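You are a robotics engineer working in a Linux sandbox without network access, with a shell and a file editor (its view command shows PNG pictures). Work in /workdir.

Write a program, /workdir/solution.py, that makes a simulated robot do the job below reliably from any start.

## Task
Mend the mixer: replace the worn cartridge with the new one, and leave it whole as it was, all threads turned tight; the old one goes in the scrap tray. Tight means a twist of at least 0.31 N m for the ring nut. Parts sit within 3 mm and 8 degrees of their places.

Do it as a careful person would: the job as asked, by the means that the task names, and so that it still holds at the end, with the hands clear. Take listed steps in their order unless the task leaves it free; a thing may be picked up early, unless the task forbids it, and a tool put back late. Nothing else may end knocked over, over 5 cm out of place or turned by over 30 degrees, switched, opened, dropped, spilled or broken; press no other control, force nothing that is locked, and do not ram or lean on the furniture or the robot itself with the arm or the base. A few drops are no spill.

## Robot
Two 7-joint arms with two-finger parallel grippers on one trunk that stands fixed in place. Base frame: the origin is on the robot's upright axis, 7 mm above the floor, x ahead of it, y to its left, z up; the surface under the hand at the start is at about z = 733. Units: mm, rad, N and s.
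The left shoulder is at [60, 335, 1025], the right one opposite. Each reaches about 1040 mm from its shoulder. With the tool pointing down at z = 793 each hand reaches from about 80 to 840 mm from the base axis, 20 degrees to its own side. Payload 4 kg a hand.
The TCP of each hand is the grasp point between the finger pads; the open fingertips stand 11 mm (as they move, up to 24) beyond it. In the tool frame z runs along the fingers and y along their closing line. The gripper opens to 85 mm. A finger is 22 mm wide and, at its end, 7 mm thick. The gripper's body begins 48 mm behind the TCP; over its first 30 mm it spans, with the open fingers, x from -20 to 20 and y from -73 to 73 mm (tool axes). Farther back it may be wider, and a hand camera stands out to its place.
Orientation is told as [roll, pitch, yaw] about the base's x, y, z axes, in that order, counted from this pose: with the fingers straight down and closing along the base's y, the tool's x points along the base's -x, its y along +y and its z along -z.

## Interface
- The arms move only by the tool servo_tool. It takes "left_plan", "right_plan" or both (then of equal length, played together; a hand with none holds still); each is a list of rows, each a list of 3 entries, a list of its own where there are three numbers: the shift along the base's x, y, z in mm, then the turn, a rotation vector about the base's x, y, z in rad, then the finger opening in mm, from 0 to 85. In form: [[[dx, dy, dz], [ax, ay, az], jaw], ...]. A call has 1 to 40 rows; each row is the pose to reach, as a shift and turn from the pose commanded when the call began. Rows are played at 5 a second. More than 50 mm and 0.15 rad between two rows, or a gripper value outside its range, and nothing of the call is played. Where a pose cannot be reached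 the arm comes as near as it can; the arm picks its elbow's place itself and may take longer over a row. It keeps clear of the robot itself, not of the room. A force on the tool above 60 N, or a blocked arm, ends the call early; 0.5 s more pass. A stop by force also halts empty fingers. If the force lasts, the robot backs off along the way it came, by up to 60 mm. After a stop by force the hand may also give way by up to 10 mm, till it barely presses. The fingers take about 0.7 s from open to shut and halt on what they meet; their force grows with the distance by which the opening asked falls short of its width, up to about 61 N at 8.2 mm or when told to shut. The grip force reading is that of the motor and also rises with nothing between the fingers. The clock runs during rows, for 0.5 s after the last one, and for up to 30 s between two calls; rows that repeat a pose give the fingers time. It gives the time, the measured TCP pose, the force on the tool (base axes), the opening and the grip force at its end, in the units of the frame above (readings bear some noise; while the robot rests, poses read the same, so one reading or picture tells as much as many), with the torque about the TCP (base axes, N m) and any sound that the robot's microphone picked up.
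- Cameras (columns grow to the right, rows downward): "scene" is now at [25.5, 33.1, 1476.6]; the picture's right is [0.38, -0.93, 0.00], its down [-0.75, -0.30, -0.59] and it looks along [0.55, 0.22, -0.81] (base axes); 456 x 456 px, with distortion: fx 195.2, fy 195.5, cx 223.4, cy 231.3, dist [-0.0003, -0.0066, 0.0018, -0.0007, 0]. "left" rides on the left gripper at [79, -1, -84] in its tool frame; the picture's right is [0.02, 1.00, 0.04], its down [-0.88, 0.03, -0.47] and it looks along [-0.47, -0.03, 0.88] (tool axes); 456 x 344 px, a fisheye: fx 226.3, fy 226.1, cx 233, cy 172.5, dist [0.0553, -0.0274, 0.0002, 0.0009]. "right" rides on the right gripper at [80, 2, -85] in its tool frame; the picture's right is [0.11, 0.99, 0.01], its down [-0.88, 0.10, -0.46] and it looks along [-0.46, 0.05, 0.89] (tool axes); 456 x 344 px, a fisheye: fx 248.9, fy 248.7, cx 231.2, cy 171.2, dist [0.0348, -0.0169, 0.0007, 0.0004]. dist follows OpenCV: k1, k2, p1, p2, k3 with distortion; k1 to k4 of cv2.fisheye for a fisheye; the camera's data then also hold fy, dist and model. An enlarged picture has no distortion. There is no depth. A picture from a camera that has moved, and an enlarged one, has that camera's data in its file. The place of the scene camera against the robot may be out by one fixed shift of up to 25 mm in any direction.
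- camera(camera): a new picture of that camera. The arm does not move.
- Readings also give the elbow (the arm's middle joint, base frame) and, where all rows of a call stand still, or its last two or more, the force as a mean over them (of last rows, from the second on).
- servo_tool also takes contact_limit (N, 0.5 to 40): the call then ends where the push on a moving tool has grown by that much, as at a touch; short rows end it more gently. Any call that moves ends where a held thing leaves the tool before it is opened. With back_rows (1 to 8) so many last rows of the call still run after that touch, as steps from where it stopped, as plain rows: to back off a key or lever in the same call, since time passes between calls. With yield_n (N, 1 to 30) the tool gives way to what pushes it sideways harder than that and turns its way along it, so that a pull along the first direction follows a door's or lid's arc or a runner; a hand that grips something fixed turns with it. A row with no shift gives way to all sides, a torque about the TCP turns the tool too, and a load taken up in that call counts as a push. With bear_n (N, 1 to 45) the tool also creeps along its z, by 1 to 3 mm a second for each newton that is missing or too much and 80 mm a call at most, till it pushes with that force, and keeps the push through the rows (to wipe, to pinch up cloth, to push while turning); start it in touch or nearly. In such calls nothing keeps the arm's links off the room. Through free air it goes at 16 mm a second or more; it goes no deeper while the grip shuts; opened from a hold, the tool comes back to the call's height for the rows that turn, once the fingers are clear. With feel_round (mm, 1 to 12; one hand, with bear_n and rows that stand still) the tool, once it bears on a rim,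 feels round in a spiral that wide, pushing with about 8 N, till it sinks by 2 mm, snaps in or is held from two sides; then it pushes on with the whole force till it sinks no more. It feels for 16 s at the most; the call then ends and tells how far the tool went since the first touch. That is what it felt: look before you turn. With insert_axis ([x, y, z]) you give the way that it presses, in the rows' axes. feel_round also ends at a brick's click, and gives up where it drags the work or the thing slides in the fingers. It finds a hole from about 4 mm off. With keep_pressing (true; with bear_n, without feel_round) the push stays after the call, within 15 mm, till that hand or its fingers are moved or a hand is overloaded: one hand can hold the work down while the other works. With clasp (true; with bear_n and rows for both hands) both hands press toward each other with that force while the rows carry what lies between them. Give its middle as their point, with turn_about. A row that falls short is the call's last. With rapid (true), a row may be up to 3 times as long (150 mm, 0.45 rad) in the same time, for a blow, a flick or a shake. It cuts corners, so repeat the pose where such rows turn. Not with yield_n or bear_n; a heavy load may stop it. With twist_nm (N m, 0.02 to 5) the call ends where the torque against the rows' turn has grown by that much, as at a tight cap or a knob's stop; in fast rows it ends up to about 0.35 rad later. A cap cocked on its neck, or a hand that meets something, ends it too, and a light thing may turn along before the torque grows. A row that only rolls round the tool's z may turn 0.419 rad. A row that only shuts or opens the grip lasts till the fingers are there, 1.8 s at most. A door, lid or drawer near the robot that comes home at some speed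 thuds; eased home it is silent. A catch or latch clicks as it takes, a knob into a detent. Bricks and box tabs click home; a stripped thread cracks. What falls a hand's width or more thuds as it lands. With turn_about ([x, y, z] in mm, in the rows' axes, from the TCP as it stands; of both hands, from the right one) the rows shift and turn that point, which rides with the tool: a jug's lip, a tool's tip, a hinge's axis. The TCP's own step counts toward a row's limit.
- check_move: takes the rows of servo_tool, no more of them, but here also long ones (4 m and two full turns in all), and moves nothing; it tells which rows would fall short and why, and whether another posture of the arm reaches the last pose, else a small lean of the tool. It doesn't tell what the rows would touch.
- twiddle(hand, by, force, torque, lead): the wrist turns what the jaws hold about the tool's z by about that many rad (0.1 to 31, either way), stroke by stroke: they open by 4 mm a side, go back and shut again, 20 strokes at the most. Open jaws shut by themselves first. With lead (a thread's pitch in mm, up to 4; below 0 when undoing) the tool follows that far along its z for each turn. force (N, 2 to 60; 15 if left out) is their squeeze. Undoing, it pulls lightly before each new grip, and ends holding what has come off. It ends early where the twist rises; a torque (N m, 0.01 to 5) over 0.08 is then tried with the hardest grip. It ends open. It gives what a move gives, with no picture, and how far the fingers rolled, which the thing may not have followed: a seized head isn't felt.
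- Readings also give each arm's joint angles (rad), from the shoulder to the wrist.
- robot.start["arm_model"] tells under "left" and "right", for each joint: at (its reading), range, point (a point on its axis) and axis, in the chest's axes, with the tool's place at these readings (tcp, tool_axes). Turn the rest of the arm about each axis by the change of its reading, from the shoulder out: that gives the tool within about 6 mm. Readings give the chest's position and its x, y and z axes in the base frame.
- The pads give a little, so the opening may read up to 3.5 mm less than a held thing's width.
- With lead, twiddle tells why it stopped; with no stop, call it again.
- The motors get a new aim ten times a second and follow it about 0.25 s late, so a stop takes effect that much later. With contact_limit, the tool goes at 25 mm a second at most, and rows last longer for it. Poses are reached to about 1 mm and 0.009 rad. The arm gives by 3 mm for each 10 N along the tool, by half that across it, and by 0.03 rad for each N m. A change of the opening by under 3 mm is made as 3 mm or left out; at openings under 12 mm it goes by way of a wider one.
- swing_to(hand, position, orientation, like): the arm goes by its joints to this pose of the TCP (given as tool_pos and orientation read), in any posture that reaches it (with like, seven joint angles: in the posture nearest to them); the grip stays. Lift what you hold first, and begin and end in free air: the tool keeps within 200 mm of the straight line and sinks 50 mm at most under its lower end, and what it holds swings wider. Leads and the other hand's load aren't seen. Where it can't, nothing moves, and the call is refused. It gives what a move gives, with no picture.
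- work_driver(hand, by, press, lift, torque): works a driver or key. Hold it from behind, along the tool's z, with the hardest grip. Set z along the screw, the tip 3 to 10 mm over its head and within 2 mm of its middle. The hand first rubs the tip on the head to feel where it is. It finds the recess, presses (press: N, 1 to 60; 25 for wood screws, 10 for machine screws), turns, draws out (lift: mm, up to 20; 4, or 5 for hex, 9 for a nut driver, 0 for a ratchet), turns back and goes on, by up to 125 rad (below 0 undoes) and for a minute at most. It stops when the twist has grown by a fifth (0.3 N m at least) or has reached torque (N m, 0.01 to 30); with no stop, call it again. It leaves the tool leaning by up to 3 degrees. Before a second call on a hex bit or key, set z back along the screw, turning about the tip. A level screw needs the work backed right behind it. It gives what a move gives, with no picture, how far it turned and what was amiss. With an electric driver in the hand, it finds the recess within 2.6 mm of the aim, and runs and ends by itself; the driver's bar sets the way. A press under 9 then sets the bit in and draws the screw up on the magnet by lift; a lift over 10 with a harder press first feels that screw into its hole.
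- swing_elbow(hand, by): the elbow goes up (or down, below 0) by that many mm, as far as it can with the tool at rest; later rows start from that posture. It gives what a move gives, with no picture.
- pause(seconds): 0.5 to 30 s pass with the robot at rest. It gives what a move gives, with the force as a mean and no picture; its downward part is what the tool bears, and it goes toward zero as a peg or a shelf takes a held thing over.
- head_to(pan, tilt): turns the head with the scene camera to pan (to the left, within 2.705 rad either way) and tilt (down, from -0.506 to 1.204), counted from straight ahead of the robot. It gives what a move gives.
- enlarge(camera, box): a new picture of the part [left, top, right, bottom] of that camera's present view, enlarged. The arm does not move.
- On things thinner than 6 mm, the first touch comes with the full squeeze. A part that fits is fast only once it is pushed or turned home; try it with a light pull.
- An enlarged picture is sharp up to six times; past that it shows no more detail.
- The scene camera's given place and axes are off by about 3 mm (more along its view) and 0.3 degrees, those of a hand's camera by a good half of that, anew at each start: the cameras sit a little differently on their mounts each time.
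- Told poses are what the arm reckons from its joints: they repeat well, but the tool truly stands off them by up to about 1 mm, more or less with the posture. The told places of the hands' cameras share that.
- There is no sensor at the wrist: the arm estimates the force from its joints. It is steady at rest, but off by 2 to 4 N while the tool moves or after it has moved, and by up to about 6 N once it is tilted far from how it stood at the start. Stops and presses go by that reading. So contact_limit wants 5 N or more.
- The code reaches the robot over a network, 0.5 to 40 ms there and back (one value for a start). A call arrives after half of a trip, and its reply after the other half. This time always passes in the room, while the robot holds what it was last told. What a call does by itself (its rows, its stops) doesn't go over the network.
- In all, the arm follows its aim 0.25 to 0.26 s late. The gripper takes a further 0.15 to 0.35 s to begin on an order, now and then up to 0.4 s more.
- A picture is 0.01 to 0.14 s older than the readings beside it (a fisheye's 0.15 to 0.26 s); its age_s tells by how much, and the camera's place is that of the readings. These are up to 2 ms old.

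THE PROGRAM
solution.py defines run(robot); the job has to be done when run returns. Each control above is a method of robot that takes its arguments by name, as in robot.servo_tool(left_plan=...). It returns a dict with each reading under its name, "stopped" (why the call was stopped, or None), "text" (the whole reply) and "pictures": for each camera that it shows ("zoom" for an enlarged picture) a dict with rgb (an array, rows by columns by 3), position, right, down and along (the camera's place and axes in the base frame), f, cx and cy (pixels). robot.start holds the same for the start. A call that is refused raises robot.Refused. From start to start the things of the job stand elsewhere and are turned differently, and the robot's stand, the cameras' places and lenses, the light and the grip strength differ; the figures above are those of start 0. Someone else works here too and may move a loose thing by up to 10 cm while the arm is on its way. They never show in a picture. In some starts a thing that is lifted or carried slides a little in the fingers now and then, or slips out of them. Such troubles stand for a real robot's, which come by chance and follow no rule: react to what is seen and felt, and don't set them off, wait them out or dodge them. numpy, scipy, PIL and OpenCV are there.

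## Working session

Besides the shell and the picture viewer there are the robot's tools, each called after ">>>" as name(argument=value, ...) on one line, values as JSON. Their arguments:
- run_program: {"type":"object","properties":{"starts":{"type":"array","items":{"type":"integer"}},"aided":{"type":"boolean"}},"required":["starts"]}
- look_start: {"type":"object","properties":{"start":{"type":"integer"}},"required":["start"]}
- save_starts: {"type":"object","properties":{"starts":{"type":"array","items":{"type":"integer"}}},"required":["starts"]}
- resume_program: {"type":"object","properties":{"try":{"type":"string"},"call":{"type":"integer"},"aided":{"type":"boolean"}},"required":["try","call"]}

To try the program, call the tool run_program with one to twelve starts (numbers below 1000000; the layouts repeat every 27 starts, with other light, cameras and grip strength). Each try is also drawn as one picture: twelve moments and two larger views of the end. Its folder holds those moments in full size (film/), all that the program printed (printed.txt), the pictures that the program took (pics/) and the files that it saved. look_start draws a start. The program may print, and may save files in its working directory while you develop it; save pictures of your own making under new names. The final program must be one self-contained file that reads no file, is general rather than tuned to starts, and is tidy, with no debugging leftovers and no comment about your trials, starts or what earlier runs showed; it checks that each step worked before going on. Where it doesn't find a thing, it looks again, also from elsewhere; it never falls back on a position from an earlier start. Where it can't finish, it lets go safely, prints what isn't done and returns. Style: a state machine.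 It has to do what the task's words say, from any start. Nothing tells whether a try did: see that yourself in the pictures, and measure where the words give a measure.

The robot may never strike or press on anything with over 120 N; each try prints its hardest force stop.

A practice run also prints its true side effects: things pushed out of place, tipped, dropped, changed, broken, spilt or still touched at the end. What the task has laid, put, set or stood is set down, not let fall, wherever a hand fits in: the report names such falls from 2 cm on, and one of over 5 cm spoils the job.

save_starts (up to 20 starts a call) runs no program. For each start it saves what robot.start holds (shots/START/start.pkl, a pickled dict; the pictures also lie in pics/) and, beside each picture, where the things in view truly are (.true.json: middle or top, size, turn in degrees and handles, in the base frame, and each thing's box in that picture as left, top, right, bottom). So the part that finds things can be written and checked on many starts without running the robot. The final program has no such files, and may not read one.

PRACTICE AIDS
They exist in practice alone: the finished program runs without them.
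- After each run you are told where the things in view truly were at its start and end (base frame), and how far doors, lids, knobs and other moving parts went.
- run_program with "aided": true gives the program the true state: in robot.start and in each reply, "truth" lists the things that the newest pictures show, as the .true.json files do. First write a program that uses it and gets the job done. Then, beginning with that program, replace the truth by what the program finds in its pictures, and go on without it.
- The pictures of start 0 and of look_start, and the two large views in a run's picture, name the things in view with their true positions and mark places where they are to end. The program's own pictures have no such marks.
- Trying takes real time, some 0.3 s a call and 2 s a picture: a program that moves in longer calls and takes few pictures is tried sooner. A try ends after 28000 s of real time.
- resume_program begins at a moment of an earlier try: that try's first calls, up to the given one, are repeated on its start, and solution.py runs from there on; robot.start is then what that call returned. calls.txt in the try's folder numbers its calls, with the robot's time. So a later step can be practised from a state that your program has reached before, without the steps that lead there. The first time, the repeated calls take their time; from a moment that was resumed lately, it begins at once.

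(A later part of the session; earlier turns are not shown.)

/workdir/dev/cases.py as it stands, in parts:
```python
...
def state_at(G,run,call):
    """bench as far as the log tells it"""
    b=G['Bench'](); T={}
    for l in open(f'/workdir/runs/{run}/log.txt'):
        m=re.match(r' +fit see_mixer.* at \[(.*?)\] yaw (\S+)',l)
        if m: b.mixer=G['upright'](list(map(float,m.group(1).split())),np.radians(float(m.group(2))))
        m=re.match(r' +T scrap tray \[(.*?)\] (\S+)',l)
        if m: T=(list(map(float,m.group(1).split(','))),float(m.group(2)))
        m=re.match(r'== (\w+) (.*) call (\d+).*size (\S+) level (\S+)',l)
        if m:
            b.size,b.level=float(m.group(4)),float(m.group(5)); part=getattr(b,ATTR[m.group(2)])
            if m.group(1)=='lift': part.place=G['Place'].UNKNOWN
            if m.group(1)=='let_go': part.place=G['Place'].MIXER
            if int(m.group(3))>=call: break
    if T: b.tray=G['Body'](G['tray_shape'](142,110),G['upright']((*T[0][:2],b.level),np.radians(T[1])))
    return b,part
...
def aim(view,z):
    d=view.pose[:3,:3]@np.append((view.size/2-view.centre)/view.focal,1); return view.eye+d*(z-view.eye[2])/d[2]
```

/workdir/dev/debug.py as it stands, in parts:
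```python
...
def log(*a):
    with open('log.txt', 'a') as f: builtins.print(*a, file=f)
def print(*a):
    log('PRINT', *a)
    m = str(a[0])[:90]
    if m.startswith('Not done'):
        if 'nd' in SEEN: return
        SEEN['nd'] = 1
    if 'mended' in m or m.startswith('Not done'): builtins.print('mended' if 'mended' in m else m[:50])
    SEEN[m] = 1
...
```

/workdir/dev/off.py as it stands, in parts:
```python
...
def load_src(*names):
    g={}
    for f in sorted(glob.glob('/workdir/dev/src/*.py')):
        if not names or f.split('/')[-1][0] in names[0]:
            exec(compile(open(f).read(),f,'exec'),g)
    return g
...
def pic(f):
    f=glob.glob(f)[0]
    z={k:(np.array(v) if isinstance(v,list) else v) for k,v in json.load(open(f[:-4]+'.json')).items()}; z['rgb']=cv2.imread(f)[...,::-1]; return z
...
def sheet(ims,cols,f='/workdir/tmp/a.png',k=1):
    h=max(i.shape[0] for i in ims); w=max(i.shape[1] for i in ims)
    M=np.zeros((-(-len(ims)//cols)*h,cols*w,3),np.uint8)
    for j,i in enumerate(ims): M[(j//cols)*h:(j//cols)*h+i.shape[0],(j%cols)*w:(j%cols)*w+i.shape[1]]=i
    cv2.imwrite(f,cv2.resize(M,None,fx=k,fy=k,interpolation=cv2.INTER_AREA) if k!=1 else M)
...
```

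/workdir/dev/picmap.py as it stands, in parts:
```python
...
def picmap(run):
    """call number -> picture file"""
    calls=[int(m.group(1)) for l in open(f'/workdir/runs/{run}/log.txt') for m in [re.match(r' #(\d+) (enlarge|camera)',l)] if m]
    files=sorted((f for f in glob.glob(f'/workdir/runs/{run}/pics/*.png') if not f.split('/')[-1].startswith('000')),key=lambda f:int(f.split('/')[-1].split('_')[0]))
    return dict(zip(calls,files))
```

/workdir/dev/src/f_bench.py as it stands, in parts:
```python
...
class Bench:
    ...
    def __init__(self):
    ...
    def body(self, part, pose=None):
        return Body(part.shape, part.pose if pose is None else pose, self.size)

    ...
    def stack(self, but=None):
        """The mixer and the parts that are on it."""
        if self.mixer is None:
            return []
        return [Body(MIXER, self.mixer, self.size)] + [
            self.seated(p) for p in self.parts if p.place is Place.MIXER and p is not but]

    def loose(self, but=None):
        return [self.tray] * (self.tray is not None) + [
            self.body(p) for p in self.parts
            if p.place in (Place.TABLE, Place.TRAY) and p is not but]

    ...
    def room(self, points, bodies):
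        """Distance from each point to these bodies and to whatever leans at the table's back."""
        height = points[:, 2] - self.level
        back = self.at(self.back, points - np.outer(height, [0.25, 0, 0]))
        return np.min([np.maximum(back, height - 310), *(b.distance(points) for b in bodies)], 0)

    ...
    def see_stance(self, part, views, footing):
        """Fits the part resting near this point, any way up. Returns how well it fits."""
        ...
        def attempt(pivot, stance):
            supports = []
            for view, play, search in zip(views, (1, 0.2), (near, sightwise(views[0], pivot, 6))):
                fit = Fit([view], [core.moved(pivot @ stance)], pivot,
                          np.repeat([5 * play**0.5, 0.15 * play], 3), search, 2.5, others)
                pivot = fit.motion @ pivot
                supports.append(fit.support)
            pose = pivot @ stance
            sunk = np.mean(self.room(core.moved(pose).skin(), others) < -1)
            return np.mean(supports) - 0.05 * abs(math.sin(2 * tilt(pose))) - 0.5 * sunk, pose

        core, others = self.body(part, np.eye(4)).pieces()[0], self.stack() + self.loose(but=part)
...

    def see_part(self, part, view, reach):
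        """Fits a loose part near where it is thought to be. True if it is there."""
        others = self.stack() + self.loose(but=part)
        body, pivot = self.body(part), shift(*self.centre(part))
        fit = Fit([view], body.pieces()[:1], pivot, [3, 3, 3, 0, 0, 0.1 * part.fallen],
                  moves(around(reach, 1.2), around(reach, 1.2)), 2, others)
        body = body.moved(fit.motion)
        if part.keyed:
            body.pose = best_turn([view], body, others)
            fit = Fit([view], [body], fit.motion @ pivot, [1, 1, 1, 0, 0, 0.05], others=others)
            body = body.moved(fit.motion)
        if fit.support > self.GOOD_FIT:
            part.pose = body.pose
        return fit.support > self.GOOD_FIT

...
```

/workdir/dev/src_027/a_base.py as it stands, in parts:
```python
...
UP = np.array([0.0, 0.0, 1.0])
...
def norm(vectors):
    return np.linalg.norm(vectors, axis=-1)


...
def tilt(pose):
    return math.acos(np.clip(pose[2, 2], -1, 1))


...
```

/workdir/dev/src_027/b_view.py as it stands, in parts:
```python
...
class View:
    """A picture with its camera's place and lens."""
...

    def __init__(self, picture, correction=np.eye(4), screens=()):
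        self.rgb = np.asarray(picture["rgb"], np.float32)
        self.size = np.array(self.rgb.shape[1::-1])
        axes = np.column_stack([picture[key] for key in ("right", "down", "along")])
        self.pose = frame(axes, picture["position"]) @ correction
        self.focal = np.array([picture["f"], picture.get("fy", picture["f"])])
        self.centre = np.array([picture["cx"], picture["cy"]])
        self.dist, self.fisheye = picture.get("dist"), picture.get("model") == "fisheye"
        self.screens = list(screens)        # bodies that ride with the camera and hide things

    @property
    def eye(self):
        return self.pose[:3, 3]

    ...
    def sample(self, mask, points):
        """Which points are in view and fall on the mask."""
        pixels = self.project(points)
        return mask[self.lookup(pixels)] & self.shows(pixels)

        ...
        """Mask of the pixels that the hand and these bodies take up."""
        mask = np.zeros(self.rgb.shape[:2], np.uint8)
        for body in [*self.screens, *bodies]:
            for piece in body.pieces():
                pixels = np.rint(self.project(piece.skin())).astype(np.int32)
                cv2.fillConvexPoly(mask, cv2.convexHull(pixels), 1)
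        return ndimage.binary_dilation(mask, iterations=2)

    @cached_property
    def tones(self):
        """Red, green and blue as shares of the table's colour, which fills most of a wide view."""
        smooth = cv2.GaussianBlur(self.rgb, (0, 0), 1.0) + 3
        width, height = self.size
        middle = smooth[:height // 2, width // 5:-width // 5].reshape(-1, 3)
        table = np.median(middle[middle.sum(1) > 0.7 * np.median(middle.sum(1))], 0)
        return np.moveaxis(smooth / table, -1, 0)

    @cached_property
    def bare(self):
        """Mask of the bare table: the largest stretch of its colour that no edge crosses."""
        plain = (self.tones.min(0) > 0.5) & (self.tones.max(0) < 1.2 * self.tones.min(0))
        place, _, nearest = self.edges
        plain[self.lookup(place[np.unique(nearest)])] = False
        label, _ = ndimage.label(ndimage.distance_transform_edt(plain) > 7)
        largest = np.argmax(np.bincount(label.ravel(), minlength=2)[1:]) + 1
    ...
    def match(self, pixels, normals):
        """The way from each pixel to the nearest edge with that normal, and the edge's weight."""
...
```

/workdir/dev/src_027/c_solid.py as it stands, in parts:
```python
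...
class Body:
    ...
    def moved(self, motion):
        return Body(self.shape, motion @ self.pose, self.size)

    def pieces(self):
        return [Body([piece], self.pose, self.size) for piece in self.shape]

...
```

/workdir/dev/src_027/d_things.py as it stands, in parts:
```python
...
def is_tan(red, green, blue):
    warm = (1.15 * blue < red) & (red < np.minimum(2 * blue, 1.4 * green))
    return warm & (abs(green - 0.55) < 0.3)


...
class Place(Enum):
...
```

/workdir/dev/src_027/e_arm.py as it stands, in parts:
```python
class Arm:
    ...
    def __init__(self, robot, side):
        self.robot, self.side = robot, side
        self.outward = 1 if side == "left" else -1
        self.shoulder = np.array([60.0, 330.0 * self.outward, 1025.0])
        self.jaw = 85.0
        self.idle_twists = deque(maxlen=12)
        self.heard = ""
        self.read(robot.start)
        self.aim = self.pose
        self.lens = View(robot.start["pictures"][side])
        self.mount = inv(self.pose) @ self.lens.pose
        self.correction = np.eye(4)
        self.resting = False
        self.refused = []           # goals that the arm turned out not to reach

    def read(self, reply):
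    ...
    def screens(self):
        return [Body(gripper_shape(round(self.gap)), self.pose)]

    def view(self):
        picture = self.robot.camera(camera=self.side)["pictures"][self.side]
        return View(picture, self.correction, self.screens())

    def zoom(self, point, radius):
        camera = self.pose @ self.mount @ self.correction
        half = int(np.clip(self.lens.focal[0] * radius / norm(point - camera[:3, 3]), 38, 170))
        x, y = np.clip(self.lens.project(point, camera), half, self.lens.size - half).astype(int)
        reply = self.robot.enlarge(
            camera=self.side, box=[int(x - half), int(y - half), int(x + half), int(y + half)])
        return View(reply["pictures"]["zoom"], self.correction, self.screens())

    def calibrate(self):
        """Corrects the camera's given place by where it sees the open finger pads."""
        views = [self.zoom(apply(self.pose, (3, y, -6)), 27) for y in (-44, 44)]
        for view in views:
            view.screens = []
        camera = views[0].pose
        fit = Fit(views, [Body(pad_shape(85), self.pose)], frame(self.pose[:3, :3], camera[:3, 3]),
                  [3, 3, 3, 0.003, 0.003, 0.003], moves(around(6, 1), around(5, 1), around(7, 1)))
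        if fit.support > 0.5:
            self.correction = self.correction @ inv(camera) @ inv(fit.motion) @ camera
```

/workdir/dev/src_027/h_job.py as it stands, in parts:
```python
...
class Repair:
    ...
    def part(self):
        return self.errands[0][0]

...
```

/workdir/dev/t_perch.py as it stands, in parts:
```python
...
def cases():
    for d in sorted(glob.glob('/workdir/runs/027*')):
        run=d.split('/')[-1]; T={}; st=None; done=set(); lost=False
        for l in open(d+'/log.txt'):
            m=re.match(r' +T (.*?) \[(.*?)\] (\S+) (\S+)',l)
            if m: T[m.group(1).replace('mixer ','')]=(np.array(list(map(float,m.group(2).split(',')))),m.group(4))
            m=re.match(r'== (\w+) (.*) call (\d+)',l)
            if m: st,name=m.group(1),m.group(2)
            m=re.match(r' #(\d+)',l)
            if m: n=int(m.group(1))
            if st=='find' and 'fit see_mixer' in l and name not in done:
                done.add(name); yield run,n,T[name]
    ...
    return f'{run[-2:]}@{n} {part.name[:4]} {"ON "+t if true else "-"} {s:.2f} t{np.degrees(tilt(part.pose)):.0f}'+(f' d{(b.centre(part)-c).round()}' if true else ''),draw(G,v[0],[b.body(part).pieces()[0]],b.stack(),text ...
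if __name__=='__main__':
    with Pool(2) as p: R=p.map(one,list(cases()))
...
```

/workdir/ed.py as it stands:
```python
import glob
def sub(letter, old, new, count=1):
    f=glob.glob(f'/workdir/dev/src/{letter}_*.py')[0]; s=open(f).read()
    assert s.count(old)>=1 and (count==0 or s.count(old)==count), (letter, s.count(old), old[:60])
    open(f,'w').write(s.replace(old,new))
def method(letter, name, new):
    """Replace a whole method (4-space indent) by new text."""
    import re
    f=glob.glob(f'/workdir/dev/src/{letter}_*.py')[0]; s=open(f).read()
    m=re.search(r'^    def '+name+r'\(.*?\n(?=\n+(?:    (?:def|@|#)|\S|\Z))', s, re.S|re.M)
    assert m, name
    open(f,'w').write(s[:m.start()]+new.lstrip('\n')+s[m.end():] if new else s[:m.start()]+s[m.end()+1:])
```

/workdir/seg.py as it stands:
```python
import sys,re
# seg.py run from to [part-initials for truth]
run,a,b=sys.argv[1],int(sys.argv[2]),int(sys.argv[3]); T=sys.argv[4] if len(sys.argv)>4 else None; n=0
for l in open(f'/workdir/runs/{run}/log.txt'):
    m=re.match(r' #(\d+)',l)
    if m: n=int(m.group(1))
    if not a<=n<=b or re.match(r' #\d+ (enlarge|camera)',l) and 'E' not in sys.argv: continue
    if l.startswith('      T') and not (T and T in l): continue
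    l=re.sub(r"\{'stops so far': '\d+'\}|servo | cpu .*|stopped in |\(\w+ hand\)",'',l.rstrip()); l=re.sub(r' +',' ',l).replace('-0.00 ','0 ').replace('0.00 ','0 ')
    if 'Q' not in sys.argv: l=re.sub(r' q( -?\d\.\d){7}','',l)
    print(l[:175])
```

```bash
cd /workdir && python - <<'E'
from ed import *
sub('b','''    def __init__(self, picture, correction=np.eye(4), screens=()):
''','''    def __init__(self, picture, correction=np.eye(4), screens=(), table=None):
''')
sub('b','''that ride with the camera and hide things
''','''that ride with the camera and hide things
        self.table = self.main_colour() if table is None else table
''')
sub('b','''    @cached_property
    def tones(self):
        """Red, green and blue as shares of the table's colour, which fills most of a wide view."""
        smooth = cv2.GaussianBlur(self.rgb, (0, 0), 1.0) + 3
        width, height = self.size
        middle = smooth[:height // 2, width // 5:-width // 5].reshape(-1, 3)
        table = np.median(middle[middle.sum(1) > 0.7 * np.median(middle.sum(1))], 0)
        return np.moveaxis(smooth / table, -1, 0)
''','''    def main_colour(self):
        """In a wide view, this is the colour of the table."""
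        width, height = self.size
        middle = self.rgb[:height // 2, width // 5:-width // 5].reshape(-1, 3)
        return np.median(middle[middle.sum(1) >= 0.7 * np.median(middle.sum(1))], 0)

    @cached_property
    def tones(self):
        """Red, green and blue as shares of the table's colour."""
        return np.moveaxis((cv2.GaussianBlur(self.rgb, (0, 0), 1.0) + 3) / (self.table + 3), -1, 0)
''')
sub('e','''        self.correction = np.eye(4)
''','''        self.correction = np.eye(4)
        self.table_colours = []     # as this camera's wide views have shown it
''')
sub('e','''        return View(picture, self.correction, self.screens())
''','''        view = View(picture, self.correction, self.screens())
        self.table_colours.append(view.table)
        return view
''')
sub('e','''        return View(reply["pictures"]["zoom"], self.correction, self.screens())
''','''        table = np.median(self.table_colours or [self.lens.table], 0)
        return View(reply["pictures"]["zoom"], self.correction, self.screens(), table)
''')
sub('f','''            sunk = np.mean(self.room(core.moved(pose).skin(), others) < -1)
            return np.mean(supports) - 0.05 * abs(math.sin(2 * tilt(pose))) - 0.5 * sunk, pose
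''','''            return np.mean(supports) - self.doubt(part, pose, views[-1]), pose
''')
sub('f','''    def see_part(self, part, view, reach):
''','''    def doubt(self, part, pose, view):
        """What speaks against this pose: being askew, inside something or short of its colour."""
        skin = self.body(part, pose).pieces()[0].skin()
        sunk = np.mean(self.room(skin, self.stack()) < -1)
        coloured = view.sample(part.colour(*view.tones), 0.9 * skin + 0.1 * skin.mean(0)).mean()
        return 0.05 * abs(math.sin(2 * tilt(pose))) + 0.5 * sunk + max(0.3 - coloured, 0)

    def see_part(self, part, view, reach):
''')
E
cat >> dev/cases.py <<'E'
def views_after(G,run,call,n):
    pm=picmap(run); side='left'
    for l in open(f'/workdir/runs/{run}/log.txt'):
        m=re.match(r' #(\d+) (servo|enlarge) ?(\w)?',l)
        if m and m.group(3): side={'l':'left','r':'right'}[m.group(3)]
        if m and int(m.group(1))>call and m.group(2)=='enlarge': break
    t=np.median([G['View'](pic(f)).table for k,f in pm.items() if k<=call and side in f.split('/')[-1]][-9:],0)
    return [G['View'](pic(pm[k]),table=t if 'zoom' in pm[k] else None) for k in [k for k in pm if k>call][:n]]
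E
cat > dev/t_insp.py <<'E'
from cases import *
from multiprocessing import Pool
G=load_src('abcdef'); globals().update(G)
def cases(runs):
    for d in sorted(sum((glob.glob(f'/workdir/runs/{r}*') for r in runs),[])):
        run=d.split('/')[-1]; T={}; done={}
        for l in open(d+'/log.txt'):
            m=re.match(r' +T (.*?) \[(.*?)\] (\S+) (\S+)',l)
            if m: T[m.group(1).replace('mixer ','')]=(np.array(list(map(float,m.group(2).split(',')))),int(m.group(4)))
            m=re.match(r'== inspect (.*) call (\d+)',l)
            if m:
                done[m.group(1)]=done.get(m.group(1),0)+1
                if done[m.group(1)] in (1,3): yield run,int(m.group(2)),T[m.group(1)]
def one(a):
    run,c,(tc,tt)=a; b,part=state_at(G,run,c); part.place=Place.UNKNOWN; vs=views_after(G,run,c,2)
    if vs[1].fisheye or vs[0].fisheye: return ''
    spot=(aim(vs[0],b.level+12)+aim(vs[1],b.level+12))/2-12*UP
    s=b.see_stance(part,vs,spot); skin=b.body(part).pieces()[0].skin(); v=vs[-1]
    col=v.sample(part.colour(*v.tones), 0.9 * skin + 0.1 * skin.mean(0)).mean(); t=np.degrees(tilt(part.pose))
    true=norm(tc-spot)<60
    ok=abs(t-tt)<12 or (part is b.ring and abs(180-t-tt)<12)
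    return f'{run[-2:]}@{c}{part.name[:2]} '+(('' if ok else f'WRONG {tt}->{t:.0f} ') if true else 'F ')+f'{s*100:.0f}/{col*100:.0f}'
if __name__=='__main__':
    with Pool(2) as p: print('|'.join(p.map(one,list(cases(sys.argv[1:])),1)))
E
cd dev; time python t_insp.py 027
```

```text
54@46le 67/100|54@123st 82/74|54@181do F 16/40|54@301ri 63/78|54@376wo 72/45|54@407wo 71/46|54@531ne 71/58|54@562ne 67/58|55@51le 71/100|55@124st 82/74|55@215st 82/72|55@321do F 22/27|55@355do F 7/19|55@524ri F -10/0|55@801ri F -11/0|55@851wo F -14/0|55@882wo F 3/0|55@995ne 62/57|55@1033ne 63/58|56@43le 63/73|56@116st 76/98|56@190do 78/64|56@697wo F 1/37|56@770wo F -20/0|56@931ne 68/29|57@43le 62/29|57@107st 81/76|57@161do 71/80|57@267ri 71/85|57@340wo 72/68|57@533ne 62/58|58@45le 66/72|58@139do 77/83|58@313ri 71/54|58@523ri 70/71|58@586wo 61/97|58@701ne 68/34|59@44le 67/89|59@116st 82/74|59@171do WRONG 155->180 75/83|59@283ri 74/79|59@381wo 70/100||60@75le 65/100|60@173st F 5/0|60@286st F 1/0|60@415do 73/92|60@521ri 63/94|60@570ri 63/100|60@716wo 56/79|60@771ne 55/25|60@808ne 56/26|62@46le F 38/93|62@136st 84/73|62@188do 82/80|62@299ri 84/86|62@356wo F -8/0|62@413wo F -9/0|62@590ne 71/40|62@622ne 71/40|64@43le 64/64|64@148st 84/70|64@179st 85/70|64@300do F 13/35|64@341do F -29/0|64@945wo F -8/0|64@1116wo F -20/0|64@1168ne 72/37|64@1201ne 70/37|65@47le 66/100|65@120st 84/74|65@179do 78/80|65@298ri F 24/66|65@663wo 65/89|65@736ne 72/66|65@772ne 72/66|66@47le 61/73|66@218st F -11/0|66@517do F 3/0||66@710ri 70/85|66@788wo WRONG 89->0 35/4|66@848ne 65/27|66@955ne 68/65|67@43le 65/100|67@127st 78/76|67@184do 68/87|67@294ri 82/83|67@347wo 56/91|67@420ne 59/67
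real	2m34.036s
user	5m4.488s
sys	0m0.804s
```

```bash
cd /workdir/dev && cat > /tmp/t.py <<'E'
import sys; sys.path.insert(0,'/workdir/dev')
from cases import *
G=load_src('abcdef'); globals().update(G)
ims=[]
for run,c in [('027_start66',788),('027_start54',376),('027_start57',340),('027_start58',586),('027_start59',381),('027_start60',716),('027_start65',663),('027_start67',347)]:
    for v in views_after(G,run,c,2):
        h,w=v.rgb.shape[:2]; t=v.tones[:,h//2-25:h//2+25,w//2-25:w//2+25].reshape(3,-1)
        print(run[-2:],v.table,'g',np.percentile(t[1],[10,50,90]),'r/b',np.percentile(t[0]/t[2],[10,50,90]),'r/g',np.percentile(t[0]/t[1],[10,50,90]))
        im=v.rgb[...,::-1].astype(np.uint8).copy(); m=is_tan(*v.tones); im[m&~ndimage.binary_erosion(m)]=(255,0,255); ims.append(im)
sheet(ims[:4],4,k=0.7)
E
python /tmp/t.py
```

```text
66 [167. 164. 155.] g [0.87 1.   1.14] r/b [0.83 0.87 0.9 ] r/g [0.86 0.88 0.89]
66 [167. 164. 155.] g [0.6  0.74 0.85] r/b [0.86 0.9  0.94] r/g [0.86 0.88 0.89]
54 [186. 169. 142.] g [0.51 0.54 0.57] r/b [1.17 1.19 1.23] r/g [1.1  1.11 1.12]
54 [186. 169. 142.] g [0.38 0.48 0.61] r/b [1.08 1.18 1.21] r/g [1.05 1.1  1.12]
57 [133. 125. 100.] g [0.28 0.48 0.63] r/b [1.09 1.26 1.45] r/g [0.99 1.06 1.09]
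57 [133. 125. 100.] g [0.6  0.64 0.66] r/b [1.22 1.24 1.26] r/g [1.05 1.05 1.06]
58 [163. 161. 142.] g [0.56 0.63 0.66] r/b [1.41 1.46 1.49] r/g [1.1  1.11 1.13]
58 [163. 161. 142.] g [0.51 0.53 0.56] r/b [1.43 1.49 1.53] r/g [1.1  1.12 1.13]
59 [193.5 164.5 161.5] g [0.45 0.49 0.55] r/b [1.48 1.53 1.56] r/g [0.98 0.99 1.  ]
59 [193.5 164.5 161.5] g [0.56 0.6  0.62] r/b [1.46 1.49 1.52] r/g [0.98 0.98 0.99]
60 [162. 145. 139.] g [0.34 0.42 0.5 ] r/b [1.28 1.4  1.47] r/g [1.01 1.04 1.06]
60 [162. 145. 139.] g [0.2  0.28 0.35] r/b [1.28 1.38 1.43] r/g [1.   1.01 1.03]
65 [186. 185. 164.] g [0.36 0.48 0.56] r/b [1.31 1.52 1.56] r/g [1.12 1.19 1.2 ]
65 [186. 185. 164.] g [0.41 0.45 0.51] r/b [1.47 1.49 1.53] r/g [1.18 1.19 1.2 ]
67 [143.  140.5 122.5] g [0.46 0.52 0.59] r/b [1.28 1.45 1.5 ] r/g [1.13 1.19 1.21]
67 [143.  140.5 122.5] g [0.38 0.55 0.73] r/b [1.29 1.33 1.54] r/g [1.12 1.14 1.23]
```

View /workdir/tmp/a.png

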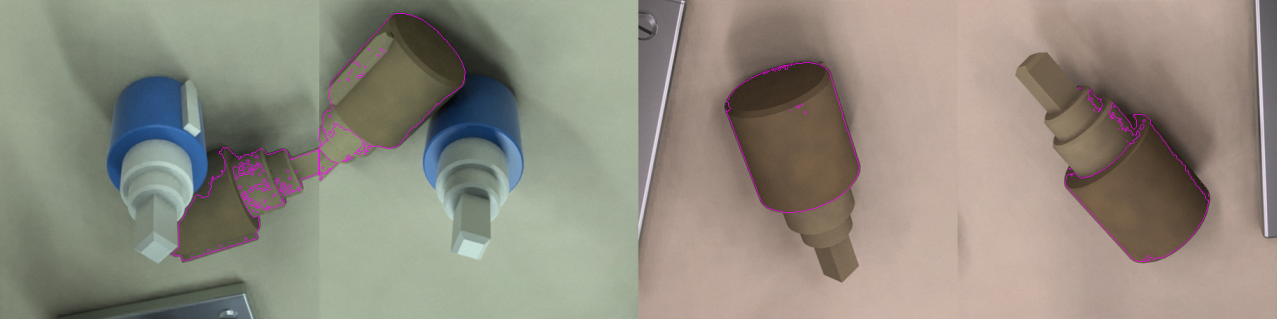

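```bash
cd /workdir/dev && cat > /tmp/t.py <<'E'
import sys; sys.path.insert(0,'/workdir/dev')
from cases import *
G=load_src('abcdef'); globals().update(G)
for run in ['027_start66','027_start54','027_start60']:
    pm=picmap(run); C={}
    calls={int(l.split()[0].rstrip(':.')):l for l in open(f'/workdir/runs/{run}/calls.txt') if l[0].isdigit() or l.strip()[:1].isdigit()}
    for k,f in pm.items():
        if k<10: continue
        key=('zoom ' if 'zoom' in f else 'wide ')+('left' if 'left' in calls.get(k,'') else 'right' if 'right' in calls.get(k,'') else f.split('_')[-1])
        if len(C.setdefault(key,[]))<25: C[key].append(np.median(cv2.imread(f)[40:170,100:356,::-1].reshape(-1,3),0) if 'zoom' not in f else np.median(cv2.imread(f)[:,:60,::-1].reshape(-1,3),0))
    print(run,{k:np.median(v,0) for k,v in C.items()})
print(list(calls.values())[8:12])
E
python /tmp/t.py
```

```text
027_start66 {'zoom zoom.png': array([141., 147., 129.]), 'wide left.png': array([167., 163., 155.]), 'wide right.png': array([183., 184., 160.])}
027_start54 {'zoom zoom.png': array([183., 160., 146.]), 'wide left.png': array([187., 168., 143.])}
027_start60 {'wide left.png': array([162.5 , 152.5 , 133.75]), 'zoom zoom.png': array([139., 127., 117.]), 'wide right.png': array([161., 143., 137.])}
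['9 6.8 s camera\n', '10 6.9 s camera\n', '11 7.1 s enlarge\n', '12 18.7 s swing_to\n']
```

```bash
cd /workdir && python - <<'E'
from ed import *
sub('b',', screens=(), table=None):',', screens=()):')
sub('b','self.table = self.main_colour() if table is None else table','self.table = self.main_colour()')
sub('b','''        """In a wide view, this is the colour of the table."""
        width, height = self.size
        middle = self.rgb[:height // 2, width // 5:-width // 5].reshape(-1, 3)
        return np.median(middle[middle.sum(1) >= 0.7 * np.median(middle.sum(1))], 0)
''','''        """The colour of the table, which fills most of the picture beside the fingers."""
        width, height = self.size
        clear = self.rgb[:height // 2, width // 5:-width // 5] if self.fisheye else self.rgb
        return np.median(clear[clear.sum(2) >= 0.7 * np.median(clear.sum(2))], 0)
''')
sub('e',"# as this camera's wide views have shown it","# in the enlarged pictures, which have a cast of their own")
sub('e','''        view = View(picture, self.correction, self.screens())
        self.table_colours.append(view.table)
        return view
''','''        return View(picture, self.correction, self.screens())
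''')
sub('e','''        table = np.median(self.table_colours or [self.lens.table], 0)
        return View(reply["pictures"]["zoom"], self.correction, self.screens(), table)
''','''        view = View(reply["pictures"]["zoom"], self.correction, self.screens())
        self.table_colours.append(view.table)
        view.table = np.median(self.table_colours, 0)
        return view
''')
sub('e','''            view.screens = []
''','''            view.screens = []
        self.table_colours.clear()
''')
sub('f','self.room(skin, self.stack()) < -1','self.room(skin, self.stack() + self.loose(but=part)) < -1')
sub('f','max(0.3 - coloured, 0)','max(0.3 - 1.5 * coloured, 0)')
s=open('dev/cases.py').read(); s=s[:s.rindex('def views_after')]+'''def views_after(G,run,call,n):
    pm=picmap(run); vs=[G['View'](pic(pm[k])) for k in [k for k in pm if k>call][:n]]
    t=np.median([G['View'](pic(f)).table for f in [f for k,f in pm.items() if 8<k<=call+9 and 'zoom' in f][:12]],0)
    for v in vs:
        if not v.fisheye: v.table=t
    return vs
'''; open('dev/cases.py','w').write(s)
E
cd dev; python t_insp.py 027 | tr '|' '\n' | grep -E "wo|ne|WRONG|F" | tr '\n' '|'; python t_perch.py
```

```text
54@181do F 16/42|54@376wo 72/89|54@407wo 71/92|54@531ne 71/53|54@562ne 67/53|55@321do F 25/26|55@355do F 14/17|55@524ri F -10/0|55@801ri F -11/0|55@851wo F -13/5|55@882wo F 3/0|55@995ne 62/58|55@1033ne 63/58|56@697wo F 8/19|56@770wo F -20/0|56@931ne 69/30|57@340wo 72/84|57@533ne 62/58|58@586wo 61/99|58@701ne 68/35|59@171do WRONG 155->180 75/81|59@381wo 70/97|60@173st F 5/0|60@286st F 1/0|60@716wo 56/79|60@771ne 60/26|60@808ne 60/26|62@46le F 38/93|62@356wo F -8/0|62@413wo F -9/0|62@590ne 71/39|62@622ne 71/39|64@300do F 13/32|64@341do F -29/0|64@945wo F -8/0|64@1116wo F -20/0|64@1168ne 72/37|64@1201ne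 70/37|65@298ri F 24/61|65@663wo 65/89|65@736ne 72/66|65@772ne 72/66|66@218st F -11/0|66@517do F 3/0|66@788wo WRONG 89->0 37/4|66@848ne 68/24|66@955ne 68/65|67@347wo 56/88|67@420ne 59/67|54@118 stop - 0.36 t44 | 54@176 dome - 0.37 t91 | 54@296 ring - 0.26 t179 | 54@526 new  - 0.23 t180 | 55@45 leve - 0.64 t87 | 55@315 dome - 0.53 t92 | 55@519 ring ON 14 0.66 t15 d[-1.  3. -3.] | 55@819 worn ON 0 0.51 t161 d[ -1. -12.  24.] | 55@979 new  - 0.13 t160 | 56@298 ring ON 17 0.70 t17 d[-1. -1.  2.] | 56@655 worn ON 1 0.42 t158 d[ -1. -13.  25.] | 57@96 stop - 0.34 t45 | 57@528 new  - 0.23 t180 | 58@96 stop ON 0 0.63 t1 d[-1.  0. -1.] | 58@134 dome - 0.54 t91 | 58@288 ring - 0.32 t91 | 58@581 worn - 0.20 t139 | 58@696 new  - 0.12 t176 | 59@278 ring - 0.22 t2 | 59@351 worn ON 0 0.52 t180 d[ -5. -26.  21.] | 59@452 new  ON 0 0.68 t0 d[-0.  1. -7.] | 60@45 leve - 0.34 t94 | 60@148 stop - 0.33 t44 | 62@131 stop - 0.35 t45 | 62@350 worn ON 75 0.55 t76 d[-1. -8. -2.] | 64@290 dome ON 44 0.72 t44 d[-1. -0.  1.] | 64@466 ring ON 0 0.25 t60 d[-2. -4. 18.] | 64@832 worn ON 0 0.25 t158 d[  2. -13.  26.] | 64@1152 new  - -0.12 t4 | 65@42 leve - 0.43 t94 | 65@174 dome - 0.37 t92 | 65@286 ring ON 180 0.61 t178 d[ 1. -1.  1.] | 65@731 new  - 0.13 t177 | 66@42 leve - 0.50 t86 | 66@135 stop - 0.36 t44 | 66@705 ring - 0.44 t95 | 66@783 worn - 0.22 t179 | 66@949 new  - 0.22 t179 | 67@116 stop - 0.34 t44 | 67@179 dome - 0.34 t91
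```

```bash
cd /workdir && python seg.py 027_start55 133 162 | grep -E "fit|==|PRINT" ; python seg.py 027_start55 133 150 | grep "#" | cut -c1-120; echo; python seg.py 027_start64 51 82 | grep -E "fit|==|PRINT" | cut -c1-130; echo; python seg.py 027_start58 321 360 | grep -E "fit|==|PRINT";  python seg.py 027_start58 530 552 "ring nut" Q
```

```text
== pick_up stop ring call 133 t 245.2
 fit see_part sup 0.82 d [0.41 1.24 0.43] deg [0. 0. 0.] at [590.17 114.78 746.97] yaw 0.4
 fit see_part sup 0.82 d [-0.14 -0.89 -0.03] deg [0. 0. 0.] at [590.03 113.88 746.94] yaw 0.4
 fit see_part sup 0.82 d [ 0.38 0.87 -0.43] deg [0. 0. 0.] at [590.4 114.76 746.51] yaw 0.4
 fit see_part sup 0.80 d [-0.4 -0.92 0.38] deg [0. 0. 0.] at [590. 113.84 746.89] yaw 0.4
 fit see_part sup 0.82 d [ 0.34 0.73 -0.05] deg [0. 0. 0.] at [590.34 114.57 746.85] yaw 0.4
 fit see_part sup 0.81 d [-0.12 -0.46 0.24] deg [0. 0. 0.] at [590.23 114.11 747.09] yaw 0.4
PRINT Setback in PICK_UP: the stop ring is not seen the same way twice
== recover stop ring call 162 t 287.4
 #135 l t255.0 18x[-16.5 -25.7 0.0|0 0 -1.53|43] -> 589.6 113.9 883.4 | -0.005 0.002 2.630 F 0.7 0.9 -0.3 Tz 0.15 gap 42
 #136 l t256.8 6x[0.0 -0.2 -71.5|0 0 -0.00|43] -> 589.5 113.6 811.9 | -0.003 -0.005 2.623 F 1.0 -0.2 -1.6 Tz 0.14 gap 42
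 #139 l t258.2 3x[0.0 0.0 12.4|0 0 0.00|43] -> 589.8 113.6 824.5 | 0.005 -0.003 2.623 F 0.7 0.0 -2.2 Tz 0.18 gap 42.8
 #140 l t261.7 15x[0.4 1.2 -0.1|0 0 1.31|43] -> 589.5 114.3 823.9 | 0.000 -0.002 -2.349 F -0.2 0.1 -1.6 Tz 0.08 gap 42.8
 #141 l t262.9 3x[0.3 0.2 -11.8|0 0 -0.00|43] -> 590.1 115.5 812.8 | 0.000 -0.002 -2.349 F 0.6 -0.8 -2.3 Tz 0.11 gap 42.
 #144 l t264.4 3x[0.0 0.0 12.0|0 0 0.00|43] -> 590.4 115.1 824.4 | 0.000 -0.002 -2.349 F -0.5 0.4 -1.7 Tz 0.06 gap 42.8
 #145 l t267.9 15x[-0.3 -1.3 0.1|0 0 -1.31|43] -> 590.0 112.7 825.0 | -0.001 0.000 2.627 F 1.0 -0.4 -1.9 Tz 0.17 gap 42.
 #146 l t269.0 3x[-0.0 0.6 -12.5|0 0 -0.00|43] -> 589.7 114.4 811.9 | -0.001 0.000 2.627 F 1.2 0.6 0.8 Tz 0.28 gap 42.8
 #149 l t270.5 3x[0.0 0.0 12.0|0 0 0.00|43] -> 590.6 114.0 824.2 | -0.001 0.000 2.627 F -0.1 1.4 -1.3 Tz 0.11 gap 42.8
 #150 l t274.0 15x[0.1 0.7 -0.0|0 0 1.31|43] -> 589.8 114.5 823.4 | 0.005 0.002 -2.356 F 0.8 0.9 -0.6 Tz 0.17 gap 42.8

== pick_up lever call 51 t 91.5
 fit see_part sup 0.68 d [ 0.61 -1.02 0.54] deg [0. 0. 0.] at [604.13 350.78 742.14] yaw -99.9
 fit see_part sup 0.82 d [0.01 0.07 0.04] deg [ 0. 0. -0.15] at [604.14 350.85 742.17] yaw -100.0
 fit see_part sup 0.61 d [-0.38 0.75 -0.78] deg [0. 0. 0.] at [603.76 351.59 741.4 ] yaw -100.0
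 fit see_part sup 0.78 d [ 0.08 0.18 -0.23] deg [ 0. 0. -0.05] at [603.84 351.78 741.16] yaw -100.3
 fit see_part sup 0.52 d [0.13 0.72 0.04] deg [0. 0. 0.] at [603.96 352.5 741.2 ] yaw -100.3
 fit see_part sup 0.72 d [0.03 0.05 0.05] deg [0. 0. 0.02] at [604. 352.55 741.25] yaw -100.2
 fit see_part sup 0.69 d [-0.28 -1.63 1.09] deg [0. 0. 0.] at [603.72 350.92 742.34] yaw -100.2
 fit see_part sup 0.83 d [0.01 0.09 0.06] deg [0. 0. 0.2] at [603.73 351.01 742.4 ] yaw -100.0
 fit see_part sup 0.63 d [ 0.34 0.8 -0.28] deg [0. 0. 0.] at [604.07 351.81 742.12] yaw -100.0
 fit see_part sup 0.77 d [ 0.07 0.15 -0.17] deg [ 0. 0. -0.21] at [604.14 351.96 741.95] yaw -100.3
 fit see_part sup 0.53 d [-0.1 0.64 -0.2 ] deg [0. 0. 0.] at [604.04 352.6 741.75] yaw -100.3
 fit see_part sup 0.72 d [ 0.03 0.14 -0.04] deg [0. 0. 0.1] at [604.07 352.74 741.71] yaw -100.2
PRINT Setback in PICK_UP: the lever is not seen the same way twice
== recover lever call 81 t 149.6

== pick_up ring nut call 321 t 540.7
 fit see_part sup 0.68 d [-0.12 0.67 1.52] deg [0. 0. 0.] at [604.55 317.07 744.58] yaw 2.1
 fit see_part sup 0.73 d [ 0.15 -0.72 -0.56] deg [0. 0. 0.] at [604.7 316.34 744.01] yaw 2.1
 fit see_part sup 0.66 d [-0.06 0.65 0.65] deg [0. 0. 0.] at [604.64 317. 744.66] yaw 2.1
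 fit see_part sup 0.77 d [-0. -0.67 -1.06] deg [0. 0. 0.] at [604.64 316.32 743.6 ] yaw 2.1
 fit see_part sup 0.70 d [-0.17 0.58 0.98] deg [0. 0. 0.] at [604.47 316.9 744.59] yaw 2.1
 fit see_part sup 0.75 d [ 0.3 -0.61 -0.54] deg [0. 0. 0.] at [604.77 316.3 744.04] yaw 2.1
PRINT Setback in PICK_UP: the ring nut is not seen the same way twice
== recover ring nut call 350 t 577.6
== find ring nut call 352 t 580.5
 #530 l t798.0 5x[-0.0 0.3 -40.5|0 0 0.00|85] -> 627.2 337.7 842.1 | 0.000 -0.002 -2.463 F -1.4 0.4 -1.1 Tz 0.07 gap 85.2 q 0.1 0.8 0.3 1.3 -0.2 1.0 -0.5
== pick_up ring nut call 531 t 798.0
 #533 l t808.9 11x[-21.7 -21.3 0.0|0 0 0.90|60] -> 604.8 316.3 842.4 | 0.002 0.002 -1.562 F -2.1 -0.1 -0.5 Tz -0.12 gap 60.3 q 0.3 0.8 0.5 1.4 -0.4 1.0 -1.3
 #534 l t810.2 4x[0.2 -0.0 -22.1|0 0 0.00|60] -> 605.3 316.7 819.7 | 0.000 0.002 -1.553 F -0.2 0.2 0.5 Tz 0.17 gap 60.3 q 0.3 0.8 0.5 1.5 -0.4 1.0 -1.3
 fit see_part sup 0.71 d [-0.38 0.34 2.61] deg [0. 0. 0.] at [604.92 316.65 746.59] yaw 0.7
 #536 l t811.8 3x[-0.4 0.1 -5.0|0 0 -0.00|60] -> 604.9 316.7 815.1 | 0.000 0.002 -1.562 F -0.1 0.5 0.9 Tz 0.07 gap 60.3 q 0.3 0.8 0.5 1.5 -0.4 1.0 -1.3
 #537 l t812.9 3x[-0.0 -0.0 -13.4|0 0 0.00|60] {'contact_limit': 10} -> 604.3 316.4 801.1 | 0.000 0.002 -1.562 F 1.2 0.9 1.6 Tz -0.08 gap 60.3 q 0.3 0.8 0.5 1.5 -0.5 0.9 -1.3
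 fit see_part sup 0.68 d [-0.87 0.25 -0.83] deg [0. 0. 0.] at [604.05 316.9 745.76] yaw 0.7
 #539 l t814.3 3x[0.0 0.0 -5.0|0 0 0.00|60] -> 605.2 316.3 796.8 | 0.000 0.002 -1.562 F -0.4 -0.2 0.6 Tz 0.05 gap 60.3 q 0.3 0.9 0.5 1.5 -0.5 0.9 -1.3
 #540 l t816.0 6x[-0.2 0.2 -26.9|0 0 0.00|60] {'contact_limit': 10} -> 604.8 317.1 769.7 | -0.002 0.002 -1.553 F -2.2 -0.4 -1.6 Tz 0.2 gap 60.3 q 0.3 0.9 0.5 1.5 -0.5 0.9 -1.2
 fit see_part sup 0.74 d [ 0.44 -0.75 -2.43] deg [0. 0. 0.] at [604.49 316.16 743.33] yaw 0.7
 #542 l t818.5 2x[0.0 0.0 0.0|0 0 0.00|0] -> 600.9 316.8 770.7 | -0.002 -0.002 -1.557 F -8.5 1.3 3.7 Tz 0.04 gap 44.1 q 0.3 0.9 0.5 1.5 -0.5 0.9 -1.2
 T ring nut [601.0, 315.0, 751.0] 86.0 0 [744.0, 757.0]
== lift ring nut call 542 t 818.5
 #543 l t820.8 9x[0.0 0.0 53.0|0 0 0.00|0] -> 601.4 316.3 804.7 | -0.022 0.000 -1.555 F 5.1 -1.2 -31.0 Tz -0.22 gap 44.1 q 0.3 0.8 0.5 1.5 -0.4 1.0 -1.3
 T ring nut [601.0, 314.0, 784.0] 87.0 9 [775.0, 794.0]
PRINT Setback in LIFT: the ring nut is not seen in the fingers
== recover ring nut call 544 t 820.8
 #545 l t822.0 2x[0.0 0.0 0.0|0 0 0.00|0] -> 601.3 316.3 804.7 | -0.022 0.000 -1.555 F 5.1 -1.2 -31.4 Tz -0.19 gap 44.1 q 0.3 0.8 0.5 1.5 -0.4 1.0 -1.3
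 #546 l t824.2 6x[0.0 0.0 53.0|0 0 0.00|0] -> 596.5 318.7 805.0 | -0.079 0.028 -1.567 F 1.4 1.3 -5.1 Tz -0.16 gap 44.1 q 0.3 0.9 0.5 1.4 -0.4 1.0 -1.3 STOP row 6 : the arm was
 T ring nut [595.0, 317.0, 784.0] 87.0 9 [774.0, 795.0]
== choose ring nut call 546 t 824.2
== park ring nut call 546 t 824.2
 #548 l t826.3 5x[0.0 0.0 60.0|0 0 0.00|0] -> 597.0 318.8 805.6 | -0.117 0.048 -1.587 F 4.8 1.8 -9.6 Tz -0.09 gap 44.1 q 0.3 0.9 0.5 1.4 -0.4 1.1 -1.3 STOP row 5 : the arm was
 T ring nut [594.0, 318.0, 784.0] 87.0 9 [774.0, 795.0]
PRINT Setback in PARK: row 5 : the arm was blocked (hand on something outside); the commanded pose is now the measured one
== recover ring nut call 548 t 826.3
 #549 l t827.2 2x[0.0 0.0 0.0|0 0 0.00|0] -> 597.0 318.8 805.6 | -0.121 0.049 -1.587 F 4.8 1.4 -8.7 Tz -0.15 gap 44.1 q 0.3 0.9 0.5 1.3 -0.4 1.1 -1.3 
 #550 l t829.4 6x[6.1 -2.6 52.6|0 0 0.00|0] -> 597.5 318.5 806.1 | -0.159 0.068 -1.592 F 2.9 0.3 -6.4 Tz -0.18 gap 43.5 q 0.3 0.9 0.5 1.3 -0.4 1.2 -1.3 STOP row 6 : the arm wa
 T ring nut [594.0, 318.0, 784.0] 88.0 9 [774.0, 795.0]
== choose ring nut call 550 t 829.4
== park ring nut call 550 t 829.4
 #552 l t831.5 5x[0.0 0.0 60.0|0 0 0.00|0] -> 598.0 318.4 806.7 | -0.187 0.089 -1.599 F 3.6 1.3 -7.3 Tz -0.1 gap 43.5 q 0.3 1.0 0.5 1.3 -0.3 1.2 -1.4 STOP row 5 : the arm was 
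PRINT Setback in PARK: row 5 : the arm was blocked (hand on something outside); the commanded pose is now the measured one
== give_up ring nut call 552 t 831.5
```

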